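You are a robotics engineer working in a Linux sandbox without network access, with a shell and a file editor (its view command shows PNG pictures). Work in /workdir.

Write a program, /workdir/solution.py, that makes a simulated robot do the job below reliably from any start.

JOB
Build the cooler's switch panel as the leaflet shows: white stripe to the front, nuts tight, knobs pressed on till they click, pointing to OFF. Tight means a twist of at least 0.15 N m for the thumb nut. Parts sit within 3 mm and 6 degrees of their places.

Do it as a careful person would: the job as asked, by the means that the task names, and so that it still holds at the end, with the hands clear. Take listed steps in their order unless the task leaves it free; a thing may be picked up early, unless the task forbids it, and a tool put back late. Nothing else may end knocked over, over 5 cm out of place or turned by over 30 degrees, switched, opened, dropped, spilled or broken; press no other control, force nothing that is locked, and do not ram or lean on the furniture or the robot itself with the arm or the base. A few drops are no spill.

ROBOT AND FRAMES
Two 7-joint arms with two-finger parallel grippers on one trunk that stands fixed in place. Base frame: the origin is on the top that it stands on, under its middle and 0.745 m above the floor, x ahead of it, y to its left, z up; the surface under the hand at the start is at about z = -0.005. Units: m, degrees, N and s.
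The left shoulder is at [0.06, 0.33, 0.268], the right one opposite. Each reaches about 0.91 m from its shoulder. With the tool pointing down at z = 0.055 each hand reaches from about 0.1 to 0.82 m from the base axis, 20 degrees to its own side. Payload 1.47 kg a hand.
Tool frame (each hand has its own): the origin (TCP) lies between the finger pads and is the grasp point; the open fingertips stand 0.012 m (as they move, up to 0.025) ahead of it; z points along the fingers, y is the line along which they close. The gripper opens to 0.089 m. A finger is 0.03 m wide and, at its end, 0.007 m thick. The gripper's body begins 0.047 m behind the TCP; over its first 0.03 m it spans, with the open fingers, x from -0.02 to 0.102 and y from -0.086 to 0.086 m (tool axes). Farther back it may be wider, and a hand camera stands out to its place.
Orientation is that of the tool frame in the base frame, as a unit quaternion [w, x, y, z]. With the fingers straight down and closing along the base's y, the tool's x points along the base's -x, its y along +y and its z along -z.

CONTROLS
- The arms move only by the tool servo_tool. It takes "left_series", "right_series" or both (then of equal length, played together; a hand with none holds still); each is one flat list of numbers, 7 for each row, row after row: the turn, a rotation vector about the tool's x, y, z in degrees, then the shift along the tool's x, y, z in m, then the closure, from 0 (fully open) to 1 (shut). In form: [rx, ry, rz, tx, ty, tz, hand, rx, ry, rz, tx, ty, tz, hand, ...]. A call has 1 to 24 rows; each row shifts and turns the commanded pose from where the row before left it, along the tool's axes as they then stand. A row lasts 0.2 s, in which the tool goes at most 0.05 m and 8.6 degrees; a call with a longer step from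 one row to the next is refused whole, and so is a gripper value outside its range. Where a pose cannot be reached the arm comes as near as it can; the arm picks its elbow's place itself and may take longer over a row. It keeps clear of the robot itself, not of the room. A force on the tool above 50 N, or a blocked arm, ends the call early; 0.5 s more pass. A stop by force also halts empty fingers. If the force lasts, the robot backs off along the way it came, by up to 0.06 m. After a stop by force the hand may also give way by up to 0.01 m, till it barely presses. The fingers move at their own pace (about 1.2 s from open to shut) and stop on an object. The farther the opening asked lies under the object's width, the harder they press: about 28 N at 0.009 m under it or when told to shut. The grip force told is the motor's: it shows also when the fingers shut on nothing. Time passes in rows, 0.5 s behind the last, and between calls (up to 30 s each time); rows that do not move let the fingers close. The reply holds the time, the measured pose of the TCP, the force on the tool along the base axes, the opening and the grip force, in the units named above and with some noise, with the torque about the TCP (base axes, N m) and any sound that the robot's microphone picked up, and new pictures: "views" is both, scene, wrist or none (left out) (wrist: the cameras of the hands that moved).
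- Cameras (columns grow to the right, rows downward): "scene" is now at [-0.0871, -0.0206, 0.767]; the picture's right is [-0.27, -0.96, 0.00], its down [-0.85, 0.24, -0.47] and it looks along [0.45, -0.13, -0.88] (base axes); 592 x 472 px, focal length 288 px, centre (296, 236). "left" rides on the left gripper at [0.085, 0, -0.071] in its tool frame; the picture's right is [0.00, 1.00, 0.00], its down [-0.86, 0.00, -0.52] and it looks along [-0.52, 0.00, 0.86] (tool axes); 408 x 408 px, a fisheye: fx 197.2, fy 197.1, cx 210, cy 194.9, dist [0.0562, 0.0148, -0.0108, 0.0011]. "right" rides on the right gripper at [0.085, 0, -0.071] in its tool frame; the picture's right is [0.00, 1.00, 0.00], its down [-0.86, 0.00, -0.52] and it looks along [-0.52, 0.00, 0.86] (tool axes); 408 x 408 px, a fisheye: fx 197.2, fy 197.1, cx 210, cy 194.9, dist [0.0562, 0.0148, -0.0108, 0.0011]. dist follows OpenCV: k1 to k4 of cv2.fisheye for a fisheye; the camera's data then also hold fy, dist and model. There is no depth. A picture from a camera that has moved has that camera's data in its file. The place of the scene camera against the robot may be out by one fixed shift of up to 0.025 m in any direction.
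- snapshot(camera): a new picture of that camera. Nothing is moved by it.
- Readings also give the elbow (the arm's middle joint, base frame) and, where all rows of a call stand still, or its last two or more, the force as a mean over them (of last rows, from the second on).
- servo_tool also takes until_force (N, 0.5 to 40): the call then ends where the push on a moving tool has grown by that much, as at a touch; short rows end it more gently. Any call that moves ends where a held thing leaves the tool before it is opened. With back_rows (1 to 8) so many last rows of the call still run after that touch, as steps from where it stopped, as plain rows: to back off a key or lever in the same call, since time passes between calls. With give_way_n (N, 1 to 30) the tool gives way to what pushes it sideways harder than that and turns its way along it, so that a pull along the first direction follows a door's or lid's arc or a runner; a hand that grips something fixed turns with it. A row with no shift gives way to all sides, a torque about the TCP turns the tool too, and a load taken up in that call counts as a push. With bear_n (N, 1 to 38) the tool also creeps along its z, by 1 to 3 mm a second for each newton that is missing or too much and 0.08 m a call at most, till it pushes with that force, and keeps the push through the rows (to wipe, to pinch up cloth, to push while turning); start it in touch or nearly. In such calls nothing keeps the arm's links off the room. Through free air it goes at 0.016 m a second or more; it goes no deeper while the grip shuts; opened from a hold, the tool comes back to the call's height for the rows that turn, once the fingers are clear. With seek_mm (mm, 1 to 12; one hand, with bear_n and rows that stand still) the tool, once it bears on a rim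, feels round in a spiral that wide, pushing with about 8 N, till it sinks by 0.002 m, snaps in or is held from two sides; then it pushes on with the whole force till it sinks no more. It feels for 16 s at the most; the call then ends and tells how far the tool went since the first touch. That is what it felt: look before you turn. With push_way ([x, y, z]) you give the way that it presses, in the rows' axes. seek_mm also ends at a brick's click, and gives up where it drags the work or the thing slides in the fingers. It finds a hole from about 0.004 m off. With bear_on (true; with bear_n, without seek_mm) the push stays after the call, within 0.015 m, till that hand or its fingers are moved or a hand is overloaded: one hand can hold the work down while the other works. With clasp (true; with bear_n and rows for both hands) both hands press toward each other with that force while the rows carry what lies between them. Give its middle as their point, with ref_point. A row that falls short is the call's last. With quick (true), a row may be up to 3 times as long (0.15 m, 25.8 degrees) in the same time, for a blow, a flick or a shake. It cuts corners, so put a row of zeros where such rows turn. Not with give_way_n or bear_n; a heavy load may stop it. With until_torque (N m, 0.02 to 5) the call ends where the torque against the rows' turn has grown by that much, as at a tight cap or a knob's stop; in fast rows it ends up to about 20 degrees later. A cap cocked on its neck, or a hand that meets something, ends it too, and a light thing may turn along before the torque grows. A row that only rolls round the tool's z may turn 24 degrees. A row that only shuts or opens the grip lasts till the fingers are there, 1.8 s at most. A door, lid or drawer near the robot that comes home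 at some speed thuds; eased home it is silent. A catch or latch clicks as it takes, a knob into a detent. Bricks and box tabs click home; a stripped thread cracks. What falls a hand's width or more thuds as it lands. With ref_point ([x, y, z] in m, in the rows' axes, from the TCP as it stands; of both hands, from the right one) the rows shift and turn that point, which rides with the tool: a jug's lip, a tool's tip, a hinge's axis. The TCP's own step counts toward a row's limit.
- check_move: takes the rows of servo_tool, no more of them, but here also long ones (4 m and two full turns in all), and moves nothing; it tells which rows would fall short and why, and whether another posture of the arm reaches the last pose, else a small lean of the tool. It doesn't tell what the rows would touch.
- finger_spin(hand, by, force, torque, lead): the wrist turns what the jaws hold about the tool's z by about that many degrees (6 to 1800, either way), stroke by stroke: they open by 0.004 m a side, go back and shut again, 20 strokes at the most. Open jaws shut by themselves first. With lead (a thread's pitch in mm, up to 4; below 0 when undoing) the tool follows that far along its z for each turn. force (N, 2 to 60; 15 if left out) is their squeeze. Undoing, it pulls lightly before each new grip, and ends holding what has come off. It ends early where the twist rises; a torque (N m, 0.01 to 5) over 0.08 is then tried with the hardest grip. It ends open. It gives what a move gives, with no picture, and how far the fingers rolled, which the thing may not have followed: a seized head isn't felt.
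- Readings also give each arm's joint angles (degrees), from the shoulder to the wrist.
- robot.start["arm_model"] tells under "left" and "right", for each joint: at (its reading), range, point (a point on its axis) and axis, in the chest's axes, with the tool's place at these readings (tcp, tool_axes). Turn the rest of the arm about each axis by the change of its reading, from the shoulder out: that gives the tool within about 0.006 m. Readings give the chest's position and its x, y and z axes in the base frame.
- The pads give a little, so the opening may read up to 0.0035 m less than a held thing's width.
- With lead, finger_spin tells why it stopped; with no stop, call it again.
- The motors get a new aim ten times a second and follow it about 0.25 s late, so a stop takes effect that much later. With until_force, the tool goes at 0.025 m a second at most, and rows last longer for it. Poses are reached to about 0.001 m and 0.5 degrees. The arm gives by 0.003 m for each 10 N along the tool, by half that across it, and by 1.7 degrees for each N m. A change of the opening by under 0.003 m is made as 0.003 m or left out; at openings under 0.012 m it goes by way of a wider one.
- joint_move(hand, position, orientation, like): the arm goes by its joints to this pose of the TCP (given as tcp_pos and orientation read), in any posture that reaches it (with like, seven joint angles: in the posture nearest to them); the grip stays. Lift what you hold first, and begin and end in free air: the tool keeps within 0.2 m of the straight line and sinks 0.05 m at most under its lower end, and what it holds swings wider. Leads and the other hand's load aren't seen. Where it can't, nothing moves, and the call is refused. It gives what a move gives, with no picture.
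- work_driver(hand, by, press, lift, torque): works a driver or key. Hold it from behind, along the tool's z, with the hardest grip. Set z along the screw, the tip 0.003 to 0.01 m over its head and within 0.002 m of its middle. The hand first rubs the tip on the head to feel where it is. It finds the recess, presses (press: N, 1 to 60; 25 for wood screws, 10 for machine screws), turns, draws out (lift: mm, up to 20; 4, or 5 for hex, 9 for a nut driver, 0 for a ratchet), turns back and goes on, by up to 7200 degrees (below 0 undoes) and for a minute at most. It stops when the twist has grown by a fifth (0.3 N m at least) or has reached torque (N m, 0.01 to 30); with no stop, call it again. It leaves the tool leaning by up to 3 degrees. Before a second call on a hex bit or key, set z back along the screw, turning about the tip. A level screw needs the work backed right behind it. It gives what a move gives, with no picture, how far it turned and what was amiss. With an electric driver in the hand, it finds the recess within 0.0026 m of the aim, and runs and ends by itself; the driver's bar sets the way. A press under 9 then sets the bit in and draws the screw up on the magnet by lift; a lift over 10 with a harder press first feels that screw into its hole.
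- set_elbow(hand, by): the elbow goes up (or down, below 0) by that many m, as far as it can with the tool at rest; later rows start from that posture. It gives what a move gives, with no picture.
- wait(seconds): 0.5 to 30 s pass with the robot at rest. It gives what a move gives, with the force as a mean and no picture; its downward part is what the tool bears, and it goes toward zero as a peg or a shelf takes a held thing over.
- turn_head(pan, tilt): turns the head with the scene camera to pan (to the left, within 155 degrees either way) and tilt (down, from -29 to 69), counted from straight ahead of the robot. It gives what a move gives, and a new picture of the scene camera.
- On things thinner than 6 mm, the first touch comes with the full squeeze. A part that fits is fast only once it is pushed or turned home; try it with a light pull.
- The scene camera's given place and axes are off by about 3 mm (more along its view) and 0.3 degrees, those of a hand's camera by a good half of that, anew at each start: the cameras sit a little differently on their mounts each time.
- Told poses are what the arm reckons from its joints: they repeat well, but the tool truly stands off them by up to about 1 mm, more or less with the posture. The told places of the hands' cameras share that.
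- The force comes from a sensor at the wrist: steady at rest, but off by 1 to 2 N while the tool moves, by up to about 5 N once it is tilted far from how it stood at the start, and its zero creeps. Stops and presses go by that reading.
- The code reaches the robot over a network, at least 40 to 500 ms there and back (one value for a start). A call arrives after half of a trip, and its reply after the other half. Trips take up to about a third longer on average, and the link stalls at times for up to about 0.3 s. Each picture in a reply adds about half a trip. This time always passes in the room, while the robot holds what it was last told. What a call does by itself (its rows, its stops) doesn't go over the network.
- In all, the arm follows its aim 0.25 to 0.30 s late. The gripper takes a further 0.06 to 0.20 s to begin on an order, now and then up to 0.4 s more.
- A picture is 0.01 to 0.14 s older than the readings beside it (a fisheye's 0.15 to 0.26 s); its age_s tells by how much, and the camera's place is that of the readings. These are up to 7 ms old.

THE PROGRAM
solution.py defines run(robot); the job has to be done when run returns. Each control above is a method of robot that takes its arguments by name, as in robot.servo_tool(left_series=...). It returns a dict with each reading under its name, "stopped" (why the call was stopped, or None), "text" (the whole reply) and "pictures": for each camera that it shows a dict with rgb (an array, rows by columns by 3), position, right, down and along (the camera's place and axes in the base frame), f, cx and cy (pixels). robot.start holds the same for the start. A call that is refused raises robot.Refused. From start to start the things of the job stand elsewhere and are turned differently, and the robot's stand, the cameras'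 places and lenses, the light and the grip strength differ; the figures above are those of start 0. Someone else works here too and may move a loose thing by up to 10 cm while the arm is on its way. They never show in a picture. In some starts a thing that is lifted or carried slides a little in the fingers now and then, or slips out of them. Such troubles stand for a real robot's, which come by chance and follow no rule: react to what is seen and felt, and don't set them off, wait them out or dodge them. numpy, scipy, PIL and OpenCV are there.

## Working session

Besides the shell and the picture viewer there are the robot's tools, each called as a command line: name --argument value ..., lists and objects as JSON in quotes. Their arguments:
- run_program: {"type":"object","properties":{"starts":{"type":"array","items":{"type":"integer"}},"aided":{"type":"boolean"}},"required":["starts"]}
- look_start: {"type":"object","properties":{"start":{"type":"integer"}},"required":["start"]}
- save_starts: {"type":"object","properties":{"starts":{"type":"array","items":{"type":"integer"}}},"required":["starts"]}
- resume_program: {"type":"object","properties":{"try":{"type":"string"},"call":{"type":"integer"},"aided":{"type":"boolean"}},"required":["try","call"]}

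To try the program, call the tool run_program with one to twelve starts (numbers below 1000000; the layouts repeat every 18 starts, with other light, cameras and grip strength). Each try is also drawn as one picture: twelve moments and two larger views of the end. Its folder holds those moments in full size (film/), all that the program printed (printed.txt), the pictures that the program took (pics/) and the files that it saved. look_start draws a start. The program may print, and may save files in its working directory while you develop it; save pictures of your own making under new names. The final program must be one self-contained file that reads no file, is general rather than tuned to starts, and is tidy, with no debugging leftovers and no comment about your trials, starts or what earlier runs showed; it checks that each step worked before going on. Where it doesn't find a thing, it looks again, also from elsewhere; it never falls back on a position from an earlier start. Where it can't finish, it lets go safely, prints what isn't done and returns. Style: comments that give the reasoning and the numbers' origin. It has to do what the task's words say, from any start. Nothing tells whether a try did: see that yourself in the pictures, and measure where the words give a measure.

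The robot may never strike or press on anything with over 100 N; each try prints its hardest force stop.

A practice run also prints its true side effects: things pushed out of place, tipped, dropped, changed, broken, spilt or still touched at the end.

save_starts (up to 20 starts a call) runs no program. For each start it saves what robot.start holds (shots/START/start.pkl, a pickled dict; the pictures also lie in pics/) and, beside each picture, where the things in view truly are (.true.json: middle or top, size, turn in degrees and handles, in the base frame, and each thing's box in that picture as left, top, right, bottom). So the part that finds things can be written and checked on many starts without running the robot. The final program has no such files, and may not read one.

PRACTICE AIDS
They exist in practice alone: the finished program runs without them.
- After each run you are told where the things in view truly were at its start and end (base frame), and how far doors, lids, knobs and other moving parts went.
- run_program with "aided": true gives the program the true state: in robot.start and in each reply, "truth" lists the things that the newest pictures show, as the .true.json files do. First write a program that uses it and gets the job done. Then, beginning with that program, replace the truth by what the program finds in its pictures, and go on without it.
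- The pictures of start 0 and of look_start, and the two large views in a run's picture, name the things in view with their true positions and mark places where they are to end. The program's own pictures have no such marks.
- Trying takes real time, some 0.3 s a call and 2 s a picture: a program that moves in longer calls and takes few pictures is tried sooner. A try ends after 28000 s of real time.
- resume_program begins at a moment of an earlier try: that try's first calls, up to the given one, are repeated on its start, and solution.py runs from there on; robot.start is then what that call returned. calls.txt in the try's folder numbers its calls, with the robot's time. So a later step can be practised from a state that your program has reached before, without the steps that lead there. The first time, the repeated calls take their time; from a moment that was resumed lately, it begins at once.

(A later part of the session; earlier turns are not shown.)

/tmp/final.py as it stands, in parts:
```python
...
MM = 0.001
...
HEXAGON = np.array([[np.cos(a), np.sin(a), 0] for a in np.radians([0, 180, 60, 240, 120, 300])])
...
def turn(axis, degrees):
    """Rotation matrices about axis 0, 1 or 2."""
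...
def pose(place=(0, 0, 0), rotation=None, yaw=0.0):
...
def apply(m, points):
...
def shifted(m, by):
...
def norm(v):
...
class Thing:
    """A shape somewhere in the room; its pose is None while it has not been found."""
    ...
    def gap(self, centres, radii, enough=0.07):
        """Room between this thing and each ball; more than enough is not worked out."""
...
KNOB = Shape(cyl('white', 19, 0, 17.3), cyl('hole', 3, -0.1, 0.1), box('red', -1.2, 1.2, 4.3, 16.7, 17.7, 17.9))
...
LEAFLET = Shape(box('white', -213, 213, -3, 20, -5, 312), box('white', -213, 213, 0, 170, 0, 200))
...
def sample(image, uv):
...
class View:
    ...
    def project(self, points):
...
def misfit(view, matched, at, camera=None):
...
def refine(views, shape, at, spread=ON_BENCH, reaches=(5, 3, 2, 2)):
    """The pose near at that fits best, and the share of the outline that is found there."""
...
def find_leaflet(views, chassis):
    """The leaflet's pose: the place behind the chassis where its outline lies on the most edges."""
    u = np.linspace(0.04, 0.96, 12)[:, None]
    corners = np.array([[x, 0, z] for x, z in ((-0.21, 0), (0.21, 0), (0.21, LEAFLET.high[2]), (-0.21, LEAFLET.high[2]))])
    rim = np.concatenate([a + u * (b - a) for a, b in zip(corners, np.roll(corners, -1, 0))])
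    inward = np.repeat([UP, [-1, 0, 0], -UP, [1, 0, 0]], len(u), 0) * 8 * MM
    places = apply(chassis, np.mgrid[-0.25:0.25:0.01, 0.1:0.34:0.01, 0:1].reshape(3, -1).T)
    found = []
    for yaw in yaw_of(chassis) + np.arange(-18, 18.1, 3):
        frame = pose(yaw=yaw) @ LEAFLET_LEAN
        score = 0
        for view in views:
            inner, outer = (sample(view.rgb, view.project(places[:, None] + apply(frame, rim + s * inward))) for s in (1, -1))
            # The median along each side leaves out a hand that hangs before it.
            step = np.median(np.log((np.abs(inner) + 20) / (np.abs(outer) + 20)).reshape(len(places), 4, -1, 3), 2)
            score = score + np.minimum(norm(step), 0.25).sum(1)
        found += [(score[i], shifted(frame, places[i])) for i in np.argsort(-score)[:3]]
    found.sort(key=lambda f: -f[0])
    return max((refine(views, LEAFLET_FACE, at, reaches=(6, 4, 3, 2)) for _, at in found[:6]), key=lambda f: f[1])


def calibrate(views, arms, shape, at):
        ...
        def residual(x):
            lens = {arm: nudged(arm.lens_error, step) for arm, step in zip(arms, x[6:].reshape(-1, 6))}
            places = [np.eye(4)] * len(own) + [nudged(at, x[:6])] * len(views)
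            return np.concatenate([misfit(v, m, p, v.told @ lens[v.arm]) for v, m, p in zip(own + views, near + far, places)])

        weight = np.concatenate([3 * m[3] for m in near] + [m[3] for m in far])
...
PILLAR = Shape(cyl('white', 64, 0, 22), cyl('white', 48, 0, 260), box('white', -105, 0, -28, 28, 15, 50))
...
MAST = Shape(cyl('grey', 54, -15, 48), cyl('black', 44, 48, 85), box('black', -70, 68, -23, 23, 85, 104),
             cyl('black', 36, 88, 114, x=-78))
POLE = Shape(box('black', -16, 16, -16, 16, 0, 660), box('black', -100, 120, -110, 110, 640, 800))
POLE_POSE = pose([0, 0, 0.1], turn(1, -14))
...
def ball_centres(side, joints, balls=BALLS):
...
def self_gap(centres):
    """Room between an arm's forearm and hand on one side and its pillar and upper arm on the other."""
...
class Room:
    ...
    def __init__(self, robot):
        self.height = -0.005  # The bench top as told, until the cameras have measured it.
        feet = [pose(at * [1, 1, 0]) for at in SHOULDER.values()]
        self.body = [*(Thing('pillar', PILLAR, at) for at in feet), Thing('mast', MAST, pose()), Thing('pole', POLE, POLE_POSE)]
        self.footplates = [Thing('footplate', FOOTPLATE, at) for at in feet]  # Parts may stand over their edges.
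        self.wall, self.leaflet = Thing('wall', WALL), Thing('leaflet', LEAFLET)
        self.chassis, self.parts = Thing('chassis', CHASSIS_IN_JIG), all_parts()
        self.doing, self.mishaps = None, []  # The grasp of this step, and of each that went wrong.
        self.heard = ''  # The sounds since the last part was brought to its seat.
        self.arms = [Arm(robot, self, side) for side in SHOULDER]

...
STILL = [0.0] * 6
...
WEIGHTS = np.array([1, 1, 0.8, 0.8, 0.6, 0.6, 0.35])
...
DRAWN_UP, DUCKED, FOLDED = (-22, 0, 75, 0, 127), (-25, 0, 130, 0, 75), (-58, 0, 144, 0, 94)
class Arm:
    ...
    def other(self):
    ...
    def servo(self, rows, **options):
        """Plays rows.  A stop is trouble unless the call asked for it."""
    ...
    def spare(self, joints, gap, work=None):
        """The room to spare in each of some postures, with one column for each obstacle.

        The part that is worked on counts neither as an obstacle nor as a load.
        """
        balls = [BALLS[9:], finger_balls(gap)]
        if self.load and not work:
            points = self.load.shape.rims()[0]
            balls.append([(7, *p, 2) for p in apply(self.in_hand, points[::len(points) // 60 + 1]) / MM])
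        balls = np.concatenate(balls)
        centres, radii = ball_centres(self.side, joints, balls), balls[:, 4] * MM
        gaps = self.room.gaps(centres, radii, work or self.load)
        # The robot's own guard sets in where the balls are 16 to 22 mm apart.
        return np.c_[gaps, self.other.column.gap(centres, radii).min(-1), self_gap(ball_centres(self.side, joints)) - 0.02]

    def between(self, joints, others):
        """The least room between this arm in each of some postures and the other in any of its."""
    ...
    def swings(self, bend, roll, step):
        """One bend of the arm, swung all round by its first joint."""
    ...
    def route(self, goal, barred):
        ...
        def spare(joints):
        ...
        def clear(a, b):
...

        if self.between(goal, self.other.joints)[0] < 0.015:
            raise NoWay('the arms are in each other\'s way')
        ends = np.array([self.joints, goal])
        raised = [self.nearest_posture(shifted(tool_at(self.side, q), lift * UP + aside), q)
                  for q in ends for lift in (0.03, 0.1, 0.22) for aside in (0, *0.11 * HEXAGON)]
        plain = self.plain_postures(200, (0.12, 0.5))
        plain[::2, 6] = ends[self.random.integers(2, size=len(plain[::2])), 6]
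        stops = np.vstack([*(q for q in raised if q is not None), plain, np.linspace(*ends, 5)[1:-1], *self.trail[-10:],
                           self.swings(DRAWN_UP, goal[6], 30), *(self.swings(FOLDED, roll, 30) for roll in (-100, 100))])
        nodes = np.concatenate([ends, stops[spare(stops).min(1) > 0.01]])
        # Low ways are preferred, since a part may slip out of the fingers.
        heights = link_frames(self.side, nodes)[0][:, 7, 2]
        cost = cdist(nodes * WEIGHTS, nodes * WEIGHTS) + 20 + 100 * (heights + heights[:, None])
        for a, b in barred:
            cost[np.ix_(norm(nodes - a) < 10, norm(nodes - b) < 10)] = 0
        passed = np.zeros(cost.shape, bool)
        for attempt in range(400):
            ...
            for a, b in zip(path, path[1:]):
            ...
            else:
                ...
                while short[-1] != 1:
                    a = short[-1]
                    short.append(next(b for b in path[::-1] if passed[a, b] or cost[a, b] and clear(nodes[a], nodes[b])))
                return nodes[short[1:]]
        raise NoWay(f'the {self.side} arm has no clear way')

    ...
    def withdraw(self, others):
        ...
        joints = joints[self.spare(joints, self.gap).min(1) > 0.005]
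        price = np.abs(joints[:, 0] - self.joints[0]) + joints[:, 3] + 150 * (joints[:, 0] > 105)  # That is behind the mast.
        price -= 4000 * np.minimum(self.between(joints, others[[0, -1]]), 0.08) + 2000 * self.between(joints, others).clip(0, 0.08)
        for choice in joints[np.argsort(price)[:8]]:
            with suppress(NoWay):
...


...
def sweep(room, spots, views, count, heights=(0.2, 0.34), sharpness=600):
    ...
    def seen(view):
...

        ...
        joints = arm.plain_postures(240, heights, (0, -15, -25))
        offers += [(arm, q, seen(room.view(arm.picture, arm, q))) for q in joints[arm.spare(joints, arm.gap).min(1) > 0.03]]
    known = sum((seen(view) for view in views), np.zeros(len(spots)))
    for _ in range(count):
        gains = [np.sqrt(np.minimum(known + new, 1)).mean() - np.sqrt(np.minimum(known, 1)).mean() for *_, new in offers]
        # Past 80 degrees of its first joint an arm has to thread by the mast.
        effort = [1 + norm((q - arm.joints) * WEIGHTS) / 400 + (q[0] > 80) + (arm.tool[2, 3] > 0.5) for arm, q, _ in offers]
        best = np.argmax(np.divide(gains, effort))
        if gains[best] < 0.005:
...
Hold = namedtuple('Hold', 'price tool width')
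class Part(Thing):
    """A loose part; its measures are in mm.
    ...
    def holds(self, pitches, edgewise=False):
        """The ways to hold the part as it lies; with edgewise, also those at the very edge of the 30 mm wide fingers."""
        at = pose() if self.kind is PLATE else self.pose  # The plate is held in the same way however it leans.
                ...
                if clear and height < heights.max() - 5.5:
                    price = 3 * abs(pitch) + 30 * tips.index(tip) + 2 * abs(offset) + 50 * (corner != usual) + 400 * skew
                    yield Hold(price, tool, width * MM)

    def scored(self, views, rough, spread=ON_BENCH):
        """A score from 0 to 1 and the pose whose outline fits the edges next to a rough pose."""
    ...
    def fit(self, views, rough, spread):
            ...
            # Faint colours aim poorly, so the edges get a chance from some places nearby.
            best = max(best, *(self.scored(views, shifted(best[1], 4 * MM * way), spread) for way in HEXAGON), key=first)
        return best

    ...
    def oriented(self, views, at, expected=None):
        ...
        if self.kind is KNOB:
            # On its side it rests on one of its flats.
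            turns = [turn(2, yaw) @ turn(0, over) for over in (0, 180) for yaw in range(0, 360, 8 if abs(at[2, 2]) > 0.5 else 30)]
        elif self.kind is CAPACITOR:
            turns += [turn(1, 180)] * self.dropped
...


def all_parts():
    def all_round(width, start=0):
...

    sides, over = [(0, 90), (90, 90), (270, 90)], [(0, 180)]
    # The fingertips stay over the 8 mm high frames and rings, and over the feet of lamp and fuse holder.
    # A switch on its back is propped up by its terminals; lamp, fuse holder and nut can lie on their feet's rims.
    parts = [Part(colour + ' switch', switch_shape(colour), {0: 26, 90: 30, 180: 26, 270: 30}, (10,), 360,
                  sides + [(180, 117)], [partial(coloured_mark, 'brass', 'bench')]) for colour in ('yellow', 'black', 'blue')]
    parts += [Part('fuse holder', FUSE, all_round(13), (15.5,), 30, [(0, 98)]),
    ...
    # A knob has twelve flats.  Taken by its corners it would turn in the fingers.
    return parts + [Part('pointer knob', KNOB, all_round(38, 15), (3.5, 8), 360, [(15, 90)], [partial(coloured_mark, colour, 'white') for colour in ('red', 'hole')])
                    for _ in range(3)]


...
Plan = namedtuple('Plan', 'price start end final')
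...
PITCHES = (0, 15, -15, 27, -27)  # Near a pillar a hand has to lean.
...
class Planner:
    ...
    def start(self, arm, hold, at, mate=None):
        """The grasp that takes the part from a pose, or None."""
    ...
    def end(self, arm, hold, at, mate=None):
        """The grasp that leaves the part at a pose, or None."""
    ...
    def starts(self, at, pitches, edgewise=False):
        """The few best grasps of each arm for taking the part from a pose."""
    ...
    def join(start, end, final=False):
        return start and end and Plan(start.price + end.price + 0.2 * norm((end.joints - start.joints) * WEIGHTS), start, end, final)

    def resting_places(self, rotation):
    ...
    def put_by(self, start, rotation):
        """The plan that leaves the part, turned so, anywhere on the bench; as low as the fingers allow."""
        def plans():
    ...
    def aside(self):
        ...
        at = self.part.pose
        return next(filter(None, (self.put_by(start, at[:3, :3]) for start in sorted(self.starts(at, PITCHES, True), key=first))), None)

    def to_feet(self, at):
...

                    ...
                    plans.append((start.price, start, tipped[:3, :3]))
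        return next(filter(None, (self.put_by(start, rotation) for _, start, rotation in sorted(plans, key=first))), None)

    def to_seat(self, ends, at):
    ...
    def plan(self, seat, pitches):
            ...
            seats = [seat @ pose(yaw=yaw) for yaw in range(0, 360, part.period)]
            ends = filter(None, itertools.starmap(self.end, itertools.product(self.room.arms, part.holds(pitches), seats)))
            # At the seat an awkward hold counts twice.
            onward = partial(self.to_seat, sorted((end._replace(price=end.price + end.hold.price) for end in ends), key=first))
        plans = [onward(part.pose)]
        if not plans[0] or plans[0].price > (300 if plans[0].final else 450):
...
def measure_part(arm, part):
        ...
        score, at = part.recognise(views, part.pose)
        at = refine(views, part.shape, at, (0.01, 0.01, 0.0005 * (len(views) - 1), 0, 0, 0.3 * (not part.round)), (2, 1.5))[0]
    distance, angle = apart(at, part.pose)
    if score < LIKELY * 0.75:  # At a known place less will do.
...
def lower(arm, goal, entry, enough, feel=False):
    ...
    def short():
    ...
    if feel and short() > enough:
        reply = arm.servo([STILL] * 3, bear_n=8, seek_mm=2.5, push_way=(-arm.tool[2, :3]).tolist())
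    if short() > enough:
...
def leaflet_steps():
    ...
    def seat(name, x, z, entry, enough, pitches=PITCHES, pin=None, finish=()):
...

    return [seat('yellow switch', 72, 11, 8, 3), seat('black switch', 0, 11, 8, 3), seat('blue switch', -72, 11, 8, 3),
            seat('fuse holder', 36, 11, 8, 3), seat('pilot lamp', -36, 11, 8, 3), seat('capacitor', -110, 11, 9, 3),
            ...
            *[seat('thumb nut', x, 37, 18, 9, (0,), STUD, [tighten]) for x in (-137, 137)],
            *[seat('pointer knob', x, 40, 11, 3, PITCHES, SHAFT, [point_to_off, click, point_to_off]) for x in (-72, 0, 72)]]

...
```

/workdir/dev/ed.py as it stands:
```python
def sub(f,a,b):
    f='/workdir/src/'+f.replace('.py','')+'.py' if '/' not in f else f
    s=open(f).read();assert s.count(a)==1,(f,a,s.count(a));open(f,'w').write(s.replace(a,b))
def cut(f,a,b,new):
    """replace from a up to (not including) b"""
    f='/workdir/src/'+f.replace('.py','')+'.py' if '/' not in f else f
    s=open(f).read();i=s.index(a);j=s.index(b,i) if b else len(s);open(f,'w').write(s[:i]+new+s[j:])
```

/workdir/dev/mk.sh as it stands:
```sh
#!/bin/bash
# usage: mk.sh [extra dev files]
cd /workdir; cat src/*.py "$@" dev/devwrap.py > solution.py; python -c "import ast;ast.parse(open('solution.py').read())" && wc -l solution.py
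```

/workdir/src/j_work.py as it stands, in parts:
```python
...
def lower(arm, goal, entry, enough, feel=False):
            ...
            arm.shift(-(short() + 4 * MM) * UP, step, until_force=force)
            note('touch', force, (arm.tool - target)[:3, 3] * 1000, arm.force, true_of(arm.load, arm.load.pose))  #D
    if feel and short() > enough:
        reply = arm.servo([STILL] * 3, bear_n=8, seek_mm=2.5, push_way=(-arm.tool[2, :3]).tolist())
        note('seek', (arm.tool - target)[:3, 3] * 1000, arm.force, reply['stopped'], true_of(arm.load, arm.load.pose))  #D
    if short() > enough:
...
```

```bash
cd /workdir/dev && cp -r ../src /tmp/src_bak1 && cat > e1.py <<'EOF'
from ed import *
sub('d_vision', """    corners = np.array([[x, 0, z] for x, z in ((-0.21, 0), (0.21, 0), (0.21, LEAFLET.high[2]), (-0.21, LEAFLET.high[2]))])
""", """    corners = np.array([[-1, 0, 0], [1, 0, 0], [1, 0, 1], [-1, 0, 1]]) * [0.21, 0, LEAFLET.high[2]]
""")
sub('d_vision', """            inner, outer = (sample(view.rgb, view.project(places[:, None] + apply(frame, rim + s * inward))) for s in (1, -1))
""", """            inner, outer = (sample(view.rgb, view.project(places[:, None] + apply(frame, rim + s * inward)))
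                            for s in (1, -1))
""")
sub('d_vision', """            return np.concatenate([misfit(v, m, p, v.told @ lens[v.arm]) for v, m, p in zip(own + views, near + far, places)])
""", """            return np.concatenate([misfit(view, matched, place, view.told @ lens[view.arm])
                                   for view, matched, place in zip(own + views, near + far, places)])
""")
sub('f_arm', """        self.body = [*(Thing('pillar', PILLAR, at) for at in feet), Thing('mast', MAST, pose()), Thing('pole', POLE, POLE_POSE)]
""", """        self.body = [Thing('pillar', PILLAR, at) for at in feet]
        self.body += [Thing('mast', MAST, pose()), Thing('pole', POLE, POLE_POSE)]
""")
sub('f_arm', """        return np.c_[gaps, self.other.column.gap(centres, radii).min(-1), self_gap(ball_centres(self.side, joints)) - 0.02]
""", """        own = self_gap(ball_centres(self.side, joints)) - 0.02
        return np.c_[gaps, self.other.column.gap(centres, radii).min(-1), own]
""")
sub('f_arm', """        stops = np.vstack([*(q for q in raised if q is not None), plain, np.linspace(*ends, 5)[1:-1], *self.trail[-10:],
                           self.swings(DRAWN_UP, goal[6], 30), *(self.swings(FOLDED, roll, 30) for roll in (-100, 100))])
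""", """        waiting = [self.swings(bend, roll, 30) for bend, roll in ((DRAWN_UP, goal[6]), (FOLDED, -100), (FOLDED, 100))]
        stops = np.vstack([*(q for q in raised if q is not None), plain, np.linspace(*ends, 5)[1:-1],
                           *self.trail[-10:], *waiting])
""")
sub('f_arm', """                    a = short[-1]
                    short.append(next(b for b in path[::-1] if passed[a, b] or cost[a, b] and clear(nodes[a], nodes[b])))
""", """                    a = short[-1]
                    onward = (b for b in path[::-1] if passed[a, b] or cost[a, b] and clear(nodes[a], nodes[b]))
                    short.append(next(onward))
""")
sub('f_arm', """        price = np.abs(joints[:, 0] - self.joints[0]) + joints[:, 3] + 150 * (joints[:, 0] > 105)  # That is behind the mast.
        price -= 4000 * np.minimum(self.between(joints, others[[0, -1]]), 0.08) + 2000 * self.between(joints, others).clip(0, 0.08)
""", """        behind_mast = joints[:, 0] > 105
        price = np.abs(joints[:, 0] - self.joints[0]) + joints[:, 3] + 150 * behind_mast
        price -= 4000 * np.minimum(self.between(joints, others[[0, -1]]), 0.08)
        price -= 2000 * self.between(joints, others).clip(0, 0.08)
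""")
sub('g_survey', """        offers += [(arm, q, seen(room.view(arm.picture, arm, q))) for q in joints[arm.spare(joints, arm.gap).min(1) > 0.03]]
""", """        joints = joints[arm.spare(joints, arm.gap).min(1) > 0.03]
        offers += [(arm, q, seen(room.view(arm.picture, arm, q))) for q in joints]
""")
sub('g_survey', """        gains = [np.sqrt(np.minimum(known + new, 1)).mean() - np.sqrt(np.minimum(known, 1)).mean() for *_, new in offers]
        # Past 80 degrees of its first joint an arm has to thread by the mast.
        effort = [1 + norm((q - arm.joints) * WEIGHTS) / 400 + (q[0] > 80) + (arm.tool[2, 3] > 0.5) for arm, q, _ in offers]
""", """        gains = [np.mean(np.minimum(known + new, 1) ** 0.5 - np.minimum(known, 1) ** 0.5) for *_, new in offers]
        # Past 80 degrees of its first joint an arm has to thread by the mast.
        effort = [1 + norm((q - arm.joints) * WEIGHTS) / 400 + (q[0] > 80) + (arm.tool[2, 3] > 0.5)
                  for arm, q, _ in offers]
""")
sub('h_parts', '''"""The ways to hold the part as it lies; with edgewise, also those at the very edge of the 30 mm wide fingers."""''',
 '''"""The ways to hold the part as it lies; with edgewise, also those at an edge of the 30 mm wide fingers."""''')
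sub('h_parts', """                    price = 3 * abs(pitch) + 30 * tips.index(tip) + 2 * abs(offset) + 50 * (corner != usual) + 400 * skew
                    yield Hold(price, tool, width * MM)
""", """                    price = 3 * abs(pitch) + 30 * tips.index(tip) + 2 * abs(offset) + 50 * (corner != usual)
                    yield Hold(price + 400 * skew, tool, width * MM)
""")
sub('h_parts', """            best = max(best, *(self.scored(views, shifted(best[1], 4 * MM * way), spread) for way in HEXAGON), key=first)
""", """            nearby = [self.scored(views, shifted(best[1], 4 * MM * way), spread) for way in HEXAGON]
            best = max(best, *nearby, key=first)
""")
sub('h_parts', """            # On its side it rests on one of its flats.
            turns = [turn(2, yaw) @ turn(0, over) for over in (0, 180) for yaw in range(0, 360, 8 if abs(at[2, 2]) > 0.5 else 30)]
""", """            step = 8 if abs(at[2, 2]) > 0.5 else 30  # On its side it rests on one of its flats.
            turns = [turn(2, yaw) @ turn(0, over) for over in (0, 180) for yaw in range(0, 360, step)]
""")
sub('h_parts', """    sides, over = [(0, 90), (90, 90), (270, 90)], [(0, 180)]
""", """    sides, over = [(0, 90), (90, 90), (270, 90)], [(0, 180)]
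    terminals = partial(coloured_mark, 'brass', 'bench')
    pointer, bore = partial(coloured_mark, 'red', 'white'), partial(coloured_mark, 'hole', 'white')
""")
sub('h_parts', """[partial(coloured_mark, 'brass', 'bench')]) for colour in ('yellow', 'black', 'blue')]""", """[terminals]) for colour in ('yellow', 'black', 'blue')]""")
sub('h_parts', """    return parts + [Part('pointer knob', KNOB, all_round(38, 15), (3.5, 8), 360, [(15, 90)], [partial(coloured_mark, colour, 'white') for colour in ('red', 'hole')])
                    for _ in range(3)]
""", """    return parts + [Part('pointer knob', KNOB, all_round(38, 15), (3.5, 8), 360, [(15, 90)], [pointer, bore])
                    for _ in range(3)]
""")
sub('i_plan', """        return start and end and Plan(start.price + end.price + 0.2 * norm((end.joints - start.joints) * WEIGHTS), start, end, final)
""", """        if not (start and end):
            return None
        return Plan(start.price + end.price + 0.2 * norm((end.joints - start.joints) * WEIGHTS), start, end, final)
""")
sub('i_plan', """        return next(filter(None, (self.put_by(start, at[:3, :3]) for start in sorted(self.starts(at, PITCHES, True), key=first))), None)
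""", """        return first_found(self.put_by(start, at[:3, :3]) for start in sorted(self.starts(at, PITCHES, True), key=first))
""".replace("        return first_found(self.put_by(start, at[:3, :3]) for start in sorted(self.starts(at, PITCHES, True), key=first))",
"""        starts = sorted(self.starts(at, PITCHES, True), key=first)
        return next(filter(None, (self.put_by(start, at[:3, :3]) for start in starts)), None)"""))
sub('i_plan', """        return next(filter(None, (self.put_by(start, rotation) for _, start, rotation in sorted(plans, key=first))), None)
""", """        plans.sort(key=first)
        return next(filter(None, (self.put_by(start, rotation) for _, start, rotation in plans)), None)
""")
sub('i_plan', """            ends = filter(None, itertools.starmap(self.end, itertools.product(self.room.arms, part.holds(pitches), seats)))
            # At the seat an awkward hold counts twice.
            onward = partial(self.to_seat, sorted((end._replace(price=end.price + end.hold.price) for end in ends), key=first))
""", """            ends = itertools.starmap(self.end, itertools.product(self.room.arms, part.holds(pitches), seats))
            # At the seat an awkward hold counts twice.
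            ends = [end._replace(price=end.price + end.hold.price) for end in ends if end]
            onward = partial(self.to_seat, sorted(ends, key=first))
""")
sub('j_work', """        at = refine(views, part.shape, at, (0.01, 0.01, 0.0005 * (len(views) - 1), 0, 0, 0.3 * (not part.round)), (2, 1.5))[0]
""", """        spread = (0.01, 0.01, 0.0005 * (len(views) - 1), 0, 0, 0.3 * (not part.round))  # Two views tell the height too.
        at = refine(views, part.shape, at, spread, (2, 1.5))[0]
""")
sub('j_work', """    return [seat('yellow switch', 72, 11, 8, 3)""", """    press_on = [point_to_off, click, point_to_off]
    return [seat('yellow switch', 72, 11, 8, 3)""")
sub('j_work', """SHAFT, [point_to_off, click, point_to_off]) for""", """SHAFT, press_on) for""")
sub('j_work', """        reply = arm.servo([STILL] * 3, bear_n=8""", """        arm.servo([STILL] * 3, bear_n=8""")
sub('j_work', """arm.force, reply['stopped'], true_of""", """arm.force, true_of""")
EOF
python e1.py && cd .. && python dev/final.py; dev/mk.sh
```

```text
2212 lines
undefined set()
3 blank 0
2290 solution.py
```

run_program --starts '[120,121,122,123,124,125,126,127,128,129,130,131]' --aided true

```text
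start 120: the program ran to its end; ended at 1139 s after 669 calls; force stops 0; side effects: none; picture: runs/027_start120/film.png
truly, at the start (base frame, m): blue switch middle [0.669, 0.385, 0.018], turned -156.0 degrees; black switch middle [0.727, 0.412, 0.018], turned -118.0 degrees; yellow switch middle [0.603, 0.275, 0.018], turned -137.0 degrees; capacitor middle [0.594, 0.365, 0.008], turned -22.0 degrees; pilot lamp middle [0.571, 0.45, 0.013], turned 90.0 degrees; fuse holder middle [0.52, 0.383, 0.014], turned -39.0 degrees; face plate middle [0.439, 0.123, 0.011], turned -133.0 degrees; thumb nut middle [0.282, -0.016, 0.005], turned -35.0 degrees; thumb nut middle [0.173, -0.069, 0.005], turned -42.0 degrees; pointer knob middle [0.166, 0.123, 0.007], turned -94.0 degrees; pointer knob middle [0.14, 0.033, 0.007], turned 141.0 degrees; pointer knob middle [0.086, -0.031, 0.007], turned -140.0 degrees; panel leaflet middle [0.592, 0.013, 0.13], turned -135.0 degrees; panel chassis middle [0.353, 0.244, 0.028], turned -137.0 degrees
truly, at the end (base frame, m): pilot lamp middle [0.38, 0.269, 0.024], turned 102.0 degrees; fuse holder middle [0.328, 0.219, 0.025], turned -26.0 degrees; face plate middle [0.354, 0.244, 0.022], turned -136.0 degrees; thumb nut middle [0.453, 0.338, 0.042], turned 30.0 degrees; thumb nut middle [0.254, 0.15, 0.042], turned -68.0 degrees; pointer knob middle [0.406, 0.293, 0.047], turned -136.0 degrees; pointer knob middle [0.354, 0.244, 0.047], turned -136.0 degrees; pointer knob middle [0.301, 0.194, 0.047], turned -137.0 degrees
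The panel is built.

start 121: the program ran to its end; ended at 1101 s after 661 calls; force stops 0; side effects: none; picture: runs/027_start121/film.png
truly, at the start (base frame, m): blue switch middle [0.159, -0.003, 0.014], turned -164.0 degrees; black switch middle [0.309, 0.164, 0.014], turned 145.0 degrees; yellow switch middle [0.14, -0.185, 0.014], turned -96.0 degrees; capacitor middle [0.291, -0.128, 0.004], turned -91.0 degrees; pilot lamp middle [0.381, -0.363, 0.009], turned 102.0 degrees; fuse holder middle [0.401, -0.065, 0.01], turned 96.0 degrees; face plate middle [0.325, -0.341, 0.007], turned -90.0 degrees; thumb nut middle [0.376, -0.558, 0.001], turned 10.0 degrees; thumb nut middle [0.36, -0.667, 0.001], turned 19.0 degrees; pointer knob middle [0.167, -0.479, 0.003], turned -38.0 degrees; pointer knob middle [0.272, -0.583, 0.003], turned -161.0 degrees; pointer knob middle [0.228, -0.703, 0.003], turned -42.0 degrees; panel chassis middle [0.247, -0.315, 0.024], turned -91.0 degrees; panel leaflet middle [0.545, -0.374, 0.126], turned -88.0 degrees
truly, at the end (base frame, m): yellow switch middle [0.25, -0.389, 0.025], turned -91.0 degrees; pilot lamp middle [0.248, -0.28, 0.02], turned 101.0 degrees; fuse holder middle [0.247, -0.352, 0.021], turned 36.0 degrees; face plate middle [0.248, -0.316, 0.018], turned -91.0 degrees; thumb nut middle [0.249, -0.179, 0.038], turned 89.0 degrees; thumb nut middle [0.246, -0.453, 0.038], turned 40.0 degrees; pointer knob middle [0.246, -0.389, 0.043], turned -91.0 degrees; pointer knob middle [0.249, -0.244, 0.043], turned -92.0 degrees; pointer knob middle [0.247, -0.316, 0.043], turned -91.0 degrees
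The panel is built.

start 122: the program ran to its end; ended at 1073 s after 634 calls; force stops 0; side effects: none; picture: runs/027_start122/film.png
truly, at the start (base frame, m): blue switch middle [0.168, 0.188, 0.013], turned -89.0 degrees; black switch middle [0.379, 0.458, 0.013], turned 159.0 degrees; yellow switch middle [0.327, 0.217, 0.013], turned -86.0 degrees; capacitor middle [0.221, 0.281, 0.003], turned 109.0 degrees; pilot lamp middle [0.24, 0.033, 0.008], turned 81.0 degrees; fuse holder middle [0.334, 0.309, 0.009], turned -167.0 degrees; face plate middle [0.39, 0.05, 0.005], turned -90.0 degrees; thumb nut middle [0.428, -0.144, 0.0], turned -22.0 degrees; thumb nut middle [0.429, -0.26, 0.0], turned -15.0 degrees; pointer knob middle [0.359, -0.177, 0.002], turned -118.0 degrees; pointer knob middle [0.297, -0.294, 0.002], turned -160.0 degrees; pointer knob middle [0.367, -0.409, 0.002], turned -57.0 degrees; panel leaflet middle [0.63, -0.014, 0.125], turned -95.0 degrees; panel chassis middle [0.295, 0.014, 0.023], turned -94.0 degrees
truly, at the end (base frame, m): yellow switch middle [0.292, -0.057, 0.024], turned -94.0 degrees; pilot lamp middle [0.297, 0.051, 0.019], turned 167.0 degrees; fuse holder middle [0.291, -0.021, 0.02], turned -142.0 degrees; face plate middle [0.294, 0.014, 0.017], turned -94.0 degrees; thumb nut middle [0.304, 0.151, 0.036], turned -5.0 degrees; thumb nut middle [0.284, -0.122, 0.036], turned -63.0 degrees; pointer knob middle [0.294, 0.015, 0.042], turned -94.0 degrees; pointer knob middle [0.299, 0.086, 0.042], turned -94.0 degrees; pointer knob middle [0.288, -0.057, 0.042], turned -95.0 degrees
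The panel is built.

start 123: the program ran to its end; ended at 1517 s after 797 calls; force stops 0; side effects: none; picture: runs/027_start123/film.png
truly, at the start (base frame, m): blue switch middle [0.359, 0.321, 0.012], turned -149.0 degrees; black switch middle [0.185, 0.38, 0.012], turned 131.0 degrees; yellow switch middle [0.264, 0.297, 0.012], turned -127.0 degrees; capacitor middle [0.36, 0.229, 0.003], turned -72.0 degrees; pilot lamp middle [0.275, 0.408, 0.008], turned -122.0 degrees; fuse holder middle [0.148, 0.186, 0.008], turned 7.0 degrees; face plate middle [0.409, -0.017, 0.005], turned 91.0 degrees; thumb nut middle [0.344, -0.195, -0.001], turned -16.0 degrees; thumb nut middle [0.407, -0.241, -0.001], turned -28.0 degrees; pointer knob middle [0.169, -0.148, 0.001], turned -58.0 degrees; pointer knob middle [0.302, -0.248, 0.001], turned -137.0 degrees; pointer knob middle [0.318, -0.319, 0.001], turned -89.0 degrees; panel leaflet middle [0.585, -0.045, 0.125], turned -95.0 degrees; panel chassis middle [0.289, 0.054, 0.023], turned -96.0 degrees
truly, at the end (base frame, m): pilot lamp middle [0.293, 0.088, 0.019], turned -99.0 degrees; fuse holder middle [0.286, 0.017, 0.019], turned -152.0 degrees; face plate middle [0.289, 0.052, 0.016], turned -96.0 degrees; thumb nut middle [0.275, -0.084, 0.036], turned -2.0 degrees; thumb nut middle [0.304, 0.189, 0.036], turned 87.0 degrees; pointer knob middle [0.296, 0.124, 0.041], turned -96.0 degrees; pointer knob middle [0.289, 0.053, 0.041], turned -96.0 degrees; pointer knob middle [0.282, -0.019, 0.041], turned -96.0 degrees
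The panel is built.

start 124: the program ran to its end; ended at 1106 s after 672 calls; force stops 0; side effects: none; picture: runs/027_start124/film.png
truly, at the start (base frame, m): blue switch middle [0.434, 0.509, 0.017], turned -145.0 degrees; black switch middle [0.723, 0.473, 0.017], turned -144.0 degrees; yellow switch middle [0.58, 0.341, 0.017], turned -151.0 degrees; capacitor middle [0.602, 0.264, 0.008], turned -152.0 degrees; pilot lamp middle [0.357, 0.407, 0.013], turned 60.0 degrees; fuse holder middle [0.457, 0.651, 0.013], turned -94.0 degrees; face plate middle [0.439, 0.135, 0.01], turned 43.0 degrees; thumb nut middle [0.236, 0.049, 0.004], turned -31.0 degrees; thumb nut middle [0.232, -0.077, 0.004], turned -8.0 degrees; pointer knob middle [0.114, 0.154, 0.006], turned -75.0 degrees; pointer knob middle [0.152, 0.015, 0.006], turned -148.0 degrees; pointer knob middle [0.103, -0.057, 0.006], turned -93.0 degrees; panel leaflet middle [0.606, 0.037, 0.13], turned -132.0 degrees; panel chassis middle [0.359, 0.262, 0.028], turned -132.0 degrees
truly, at the end (base frame, m): pilot lamp middle [0.384, 0.289, 0.024], turned 80.0 degrees; fuse holder middle [0.336, 0.236, 0.024], turned -106.0 degrees; face plate middle [0.359, 0.262, 0.021], turned -132.0 degrees; thumb nut middle [0.268, 0.161, 0.041], turned -54.0 degrees; thumb nut middle [0.452, 0.364, 0.041], turned 58.0 degrees; pointer knob middle [0.36, 0.262, 0.047], turned -133.0 degrees; pointer knob middle [0.408, 0.316, 0.047], turned -132.0 degrees; pointer knob middle [0.311, 0.209, 0.047], turned -132.0 degrees
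The panel is built.

start 125: the program ran to its end; ended at 1312 s after 789 calls; force stops 0; side effects: none; picture: runs/027_start125/film.png
truly, at the start (base frame, m): blue switch middle [0.364, 0.236, 0.011], turned -55.0 degrees; black switch middle [0.264, 0.339, 0.011], turned 69.0 degrees; yellow switch middle [0.254, 0.208, 0.011], turned 148.0 degrees; capacitor middle [0.471, 0.096, 0.002], turned -48.0 degrees; pilot lamp middle [0.445, 0.149, 0.007], turned 180.0 degrees; fuse holder middle [0.313, 0.262, 0.007], turned -51.0 degrees; face plate middle [0.372, -0.002, 0.004], turned -93.0 degrees; thumb nut middle [0.457, -0.168, -0.002], turned -38.0 degrees; thumb nut middle [0.459, -0.248, -0.002], turned 111.0 degrees; pointer knob middle [0.218, -0.196, 0.0], turned -29.0 degrees; pointer knob middle [0.241, -0.29, 0.0], turned -111.0 degrees; pointer knob middle [0.395, -0.294, 0.0], turned 123.0 degrees; panel leaflet middle [0.611, 0.033, 0.124], turned -94.0 degrees; panel chassis middle [0.292, 0.013, 0.022], turned -95.0 degrees
truly, at the end (base frame, m): yellow switch middle [0.291, -0.059, 0.022], turned -95.0 degrees; pilot lamp middle [0.295, 0.049, 0.018], turned -154.0 degrees; fuse holder middle [0.29, -0.023, 0.018], turned -25.0 degrees; face plate middle [0.293, 0.013, 0.015], turned -95.0 degrees; thumb nut middle [0.282, -0.124, 0.035], turned -54.0 degrees; thumb nut middle [0.303, 0.149, 0.035], turned 154.0 degrees; pointer knob middle [0.298, 0.085, 0.041], turned -96.0 degrees; pointer knob middle [0.293, 0.013, 0.041], turned -95.0 degrees; pointer knob middle [0.287, -0.059, 0.041], turned -95.0 degrees
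The panel is built.

start 126: the program ran to its end; ended at 1141 s after 675 calls; force stops 0; side effects: none; picture: runs/027_start126/film.png
truly, at the start (base frame, m): blue switch middle [0.483, 0.534, 0.019], turned -128.0 degrees; black switch middle [0.644, 0.435, 0.019], turned 1.0 degrees; yellow switch middle [0.591, 0.377, 0.019], turned 10.0 degrees; capacitor middle [0.817, 0.328, 0.01], turned -76.0 degrees; pilot lamp middle [0.524, 0.452, 0.015], turned -76.0 degrees; fuse holder middle [0.59, 0.466, 0.015], turned 129.0 degrees; face plate middle [0.511, 0.181, 0.012], turned -137.0 degrees; thumb nut middle [0.345, 0.069, 0.006], turned 19.0 degrees; thumb nut middle [0.258, 0.043, 0.006], turned -29.0 degrees; pointer knob middle [0.184, 0.152, 0.008], turned -180.0 degrees; pointer knob middle [0.086, 0.086, 0.008], turned 177.0 degrees; pointer knob middle [0.096, -0.094, 0.008], turned -97.0 degrees; panel leaflet middle [0.65, 0.045, 0.132], turned -134.0 degrees; panel chassis middle [0.37, 0.241, 0.03], turned -133.0 degrees
truly, at the end (base frame, m): black switch middle [0.374, 0.238, 0.03], turned -133.0 degrees; pilot lamp middle [0.396, 0.267, 0.026], turned -59.0 degrees; fuse holder middle [0.347, 0.215, 0.026], turned 147.0 degrees; face plate middle [0.371, 0.241, 0.023], turned -132.0 degrees; thumb nut middle [0.464, 0.342, 0.043], turned 59.0 degrees; thumb nut middle [0.279, 0.14, 0.043], turned -50.0 degrees; pointer knob middle [0.371, 0.241, 0.048], turned -134.0 degrees; pointer knob middle [0.323, 0.189, 0.048], turned -133.0 degrees; pointer knob middle [0.42, 0.294, 0.048], turned -133.0 degrees; panel chassis middle [0.371, 0.241, 0.03], turned -133.0 degrees
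The panel is built.

start 127: the program ran to its end; ended at 1912 s after 1014 calls; force stops 1, the hardest at 54 N; side effects: none; picture: runs/027_start127/film.png
truly, at the start (base frame, m): blue switch middle [0.151, 0.249, 0.013], turned -55.0 degrees; black switch middle [0.256, 0.291, 0.013], turned 91.0 degrees; yellow switch middle [0.096, 0.142, 0.013], turned 40.0 degrees; capacitor middle [0.111, 0.044, 0.004], turned 104.0 degrees; pilot lamp middle [0.295, 0.227, 0.009], turned 152.0 degrees; fuse holder middle [0.258, 0.339, 0.009], turned 112.0 degrees; face plate middle [0.351, 0.024, 0.006], turned -89.0 degrees; thumb nut middle [0.346, -0.288, 0.0], turned 14.0 degrees; thumb nut middle [0.367, -0.373, 0.0], turned 21.0 degrees; pointer knob middle [0.365, -0.199, 0.002], turned -64.0 degrees; pointer knob middle [0.268, -0.285, 0.002], turned -104.0 degrees; pointer knob middle [0.207, -0.423, 0.002], turned -67.0 degrees; panel leaflet middle [0.522, -0.178, 0.126], turned -88.0 degrees; panel chassis middle [0.252, -0.069, 0.024], turned -86.0 degrees
truly, at the end (base frame, m): pilot lamp middle [0.249, -0.034, 0.02], turned 65.0 degrees; fuse holder middle [0.254, -0.106, 0.02], turned 118.0 degrees; face plate middle [0.252, -0.069, 0.017], turned -86.0 degrees; thumb nut middle [0.242, 0.067, 0.037], turned 9.0 degrees; thumb nut middle [0.262, -0.206, 0.037], turned 74.0 degrees; pointer knob middle [0.246, 0.002, 0.042], turned -87.0 degrees; pointer knob middle [0.252, -0.07, 0.042], turned -86.0 degrees; pointer knob middle [0.256, -0.141, 0.042], turned -86.0 degrees
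The panel is built.

start 128: the program ran to its end; ended at 1327 s after 673 calls; force stops 0; side effects: none; picture: runs/027_start128/film.png
truly, at the start (base frame, m): blue switch middle [0.379, 0.303, 0.011], turned -69.0 degrees; black switch middle [0.23, 0.457, 0.011], turned 66.0 degrees; yellow switch middle [0.286, 0.302, 0.011], turned 97.0 degrees; capacitor middle [0.344, 0.41, 0.001], turned -101.0 degrees; pilot lamp middle [0.456, 0.154, 0.006], turned 101.0 degrees; fuse holder middle [0.274, 0.558, 0.007], turned 118.0 degrees; face plate middle [0.357, 0.085, 0.004], turned -96.0 degrees; thumb nut middle [0.403, -0.098, -0.002], turned -100.0 degrees; thumb nut middle [0.429, -0.176, -0.002], turned -32.0 degrees; pointer knob middle [0.297, -0.131, 0.0], turned -41.0 degrees; pointer knob middle [0.106, -0.165, 0.0], turned -142.0 degrees; pointer knob middle [0.135, -0.25, 0.0], turned -72.0 degrees; panel leaflet middle [0.583, 0.142, 0.123], turned -93.0 degrees; panel chassis middle [0.25, 0.099, 0.021], turned -92.0 degrees
truly, at the end (base frame, m): pilot lamp middle [0.251, 0.134, 0.017], turned 31.0 degrees; fuse holder middle [0.249, 0.062, 0.018], turned -6.0 degrees; face plate middle [0.25, 0.098, 0.015], turned -92.0 degrees; thumb nut middle [0.244, -0.038, 0.035], turned -148.0 degrees; thumb nut middle [0.256, 0.235, 0.035], turned 16.0 degrees; pointer knob middle [0.253, 0.17, 0.04], turned -92.0 degrees; pointer knob middle [0.25, 0.098, 0.04], turned -92.0 degrees; pointer knob middle [0.247, 0.027, 0.04], turned -91.0 degrees
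The panel is built.

start 129: the program ran to its end; ended at 1290 s after 694 calls; force stops 0; side effects: none; picture: runs/027_start129/film.png
truly, at the start (base frame, m): blue switch middle [0.194, -0.023, 0.01], turned 48.0 degrees; black switch middle [0.076, -0.133, 0.01], turned -100.0 degrees; yellow switch middle [0.207, -0.107, 0.01], turned -114.0 degrees; capacitor middle [0.214, 0.064, 0.001], turned 65.0 degrees; pilot lamp middle [0.062, 0.117, 0.006], turned 142.0 degrees; fuse holder middle [0.108, -0.183, 0.006], turned 173.0 degrees; face plate middle [0.383, -0.138, 0.003], turned -54.0 degrees; thumb nut middle [0.52, -0.285, -0.003], turned 50.0 degrees; thumb nut middle [0.636, -0.382, -0.003], turned 13.0 degrees; pointer knob middle [0.576, -0.359, -0.001], turned -48.0 degrees; pointer knob middle [0.429, -0.54, -0.001], turned -61.0 degrees; pointer knob middle [0.603, -0.487, -0.001], turned -61.0 degrees; panel leaflet middle [0.55, -0.024, 0.123], turned -39.0 degrees; panel chassis middle [0.355, -0.258, 0.021], turned -49.0 degrees
truly, at the end (base frame, m): blue switch middle [0.311, -0.201, 0.021], turned -49.0 degrees; black switch middle [0.359, -0.256, 0.021], turned -49.0 degrees; yellow switch middle [0.407, -0.31, 0.021], turned -49.0 degrees; pilot lamp middle [0.332, -0.231, 0.017], turned 2.0 degrees; fuse holder middle [0.38, -0.285, 0.017], turned -174.0 degrees; face plate middle [0.356, -0.258, 0.014], turned -49.0 degrees; thumb nut middle [0.266, -0.154, 0.034], turned 49.0 degrees; thumb nut middle [0.446, -0.361, 0.034], turned 19.0 degrees; pointer knob middle [0.356, -0.258, 0.039], turned -49.0 degrees; pointer knob middle [0.308, -0.203, 0.039], turned -50.0 degrees; pointer knob middle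 [0.404, -0.312, 0.039], turned -49.0 degrees
The panel is built.

start 130: the program ran to its end; ended at 1112 s after 675 calls; force stops 0; side effects: none; picture: runs/027_start130/film.png
truly, at the start (base frame, m): blue switch middle [0.179, 0.083, 0.02], turned -139.0 degrees; black switch middle [0.116, 0.154, 0.02], turned -136.0 degrees; yellow switch middle [0.21, -0.009, 0.02], turned -131.0 degrees; capacitor middle [0.238, 0.066, 0.01], turned -154.0 degrees; pilot lamp middle [0.315, 0.007, 0.015], turned -64.0 degrees; fuse holder middle [0.274, 0.183, 0.016], turned 157.0 degrees; face plate middle [0.42, -0.138, 0.013], turned -30.0 degrees; thumb nut middle [0.568, -0.288, 0.007], turned 26.0 degrees; thumb nut middle [0.607, -0.251, 0.007], turned 81.0 degrees; pointer knob middle [0.422, -0.395, 0.009], turned -4.0 degrees; pointer knob middle [0.525, -0.431, 0.009], turned -66.0 degrees; pointer knob middle [0.595, -0.492, 0.009], turned -63.0 degrees; panel leaflet middle [0.574, 0.027, 0.132], turned -45.0 degrees; panel chassis middle [0.331, -0.209, 0.03], turned -44.0 degrees
truly, at the end (base frame, m): blue switch middle [0.283, -0.157, 0.031], turned -44.0 degrees; black switch middle [0.335, -0.207, 0.031], turned -44.0 degrees; yellow switch middle [0.387, -0.256, 0.031], turned -44.0 degrees; pilot lamp middle [0.307, -0.184, 0.026], turned -48.0 degrees; fuse holder middle [0.359, -0.234, 0.027], turned 53.0 degrees; face plate middle [0.333, -0.209, 0.024], turned -43.0 degrees; thumb nut middle [0.233, -0.115, 0.044], turned 62.0 degrees; thumb nut middle [0.432, -0.304, 0.044], turned 87.0 degrees; pointer knob middle [0.385, -0.259, 0.049], turned -43.0 degrees; pointer knob middle [0.28, -0.16, 0.049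], turned -44.0 degrees; pointer knob middle [0.332, -0.21, 0.049], turned -44.0 degrees
The panel is built.

start 131: the program ran to its end; ended at 1040 s after 668 calls; force stops 0; side effects: none; picture: runs/027_start131/film.png
truly, at the start (base frame, m): blue switch middle [0.226, 0.052, 0.011], turned -90.0 degrees; black switch middle [0.052, 0.129, 0.011], turned 44.0 degrees; yellow switch middle [0.131, -0.166, 0.011], turned 58.0 degrees; capacitor middle [0.313, 0.038, 0.002], turned 8.0 degrees; fuse holder middle [0.339, -0.153, 0.007], turned -149.0 degrees; face plate middle [0.481, -0.149, 0.004], turned -42.0 degrees; thumb nut middle [0.552, -0.352, -0.002], turned 39.0 degrees; thumb nut middle [0.584, -0.304, -0.002], turned 38.0 degrees; pointer knob middle [0.393, -0.401, 0.0], turned -11.0 degrees; pointer knob middle [0.464, -0.454, 0.0], turned -76.0 degrees; pointer knob middle [0.629, -0.525, 0.0], turned -66.0 degrees; panel leaflet middle [0.599, -0.014, 0.124], turned -44.0 degrees; panel chassis middle [0.329, -0.227, 0.022], turned -44.0 degrees
truly, at the end (base frame, m): blue switch middle [0.281, -0.174, 0.022], turned -44.0 degrees; black switch middle [0.333, -0.224, 0.022], turned -44.0 degrees; yellow switch middle [0.384, -0.274, 0.022], turned -44.0 degrees; pilot lamp middle [0.304, -0.202, 0.018], turned -164.0 degrees; fuse holder middle [0.356, -0.251, 0.018], turned -73.0 degrees; face plate middle [0.33, -0.227, 0.015], turned -44.0 degrees; thumb nut middle [0.232, -0.132, 0.035], turned 75.0 degrees; thumb nut middle [0.429, -0.322, 0.035], turned 13.0 degrees; pointer knob middle [0.382, -0.277, 0.04], turned -43.0 degrees; pointer knob middle [0.279, -0.177, 0.04], turned -43.0 degrees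; pointer knob middle [0.33, -0.227, 0.04], turned -44.0 degrees
The panel is built.
```

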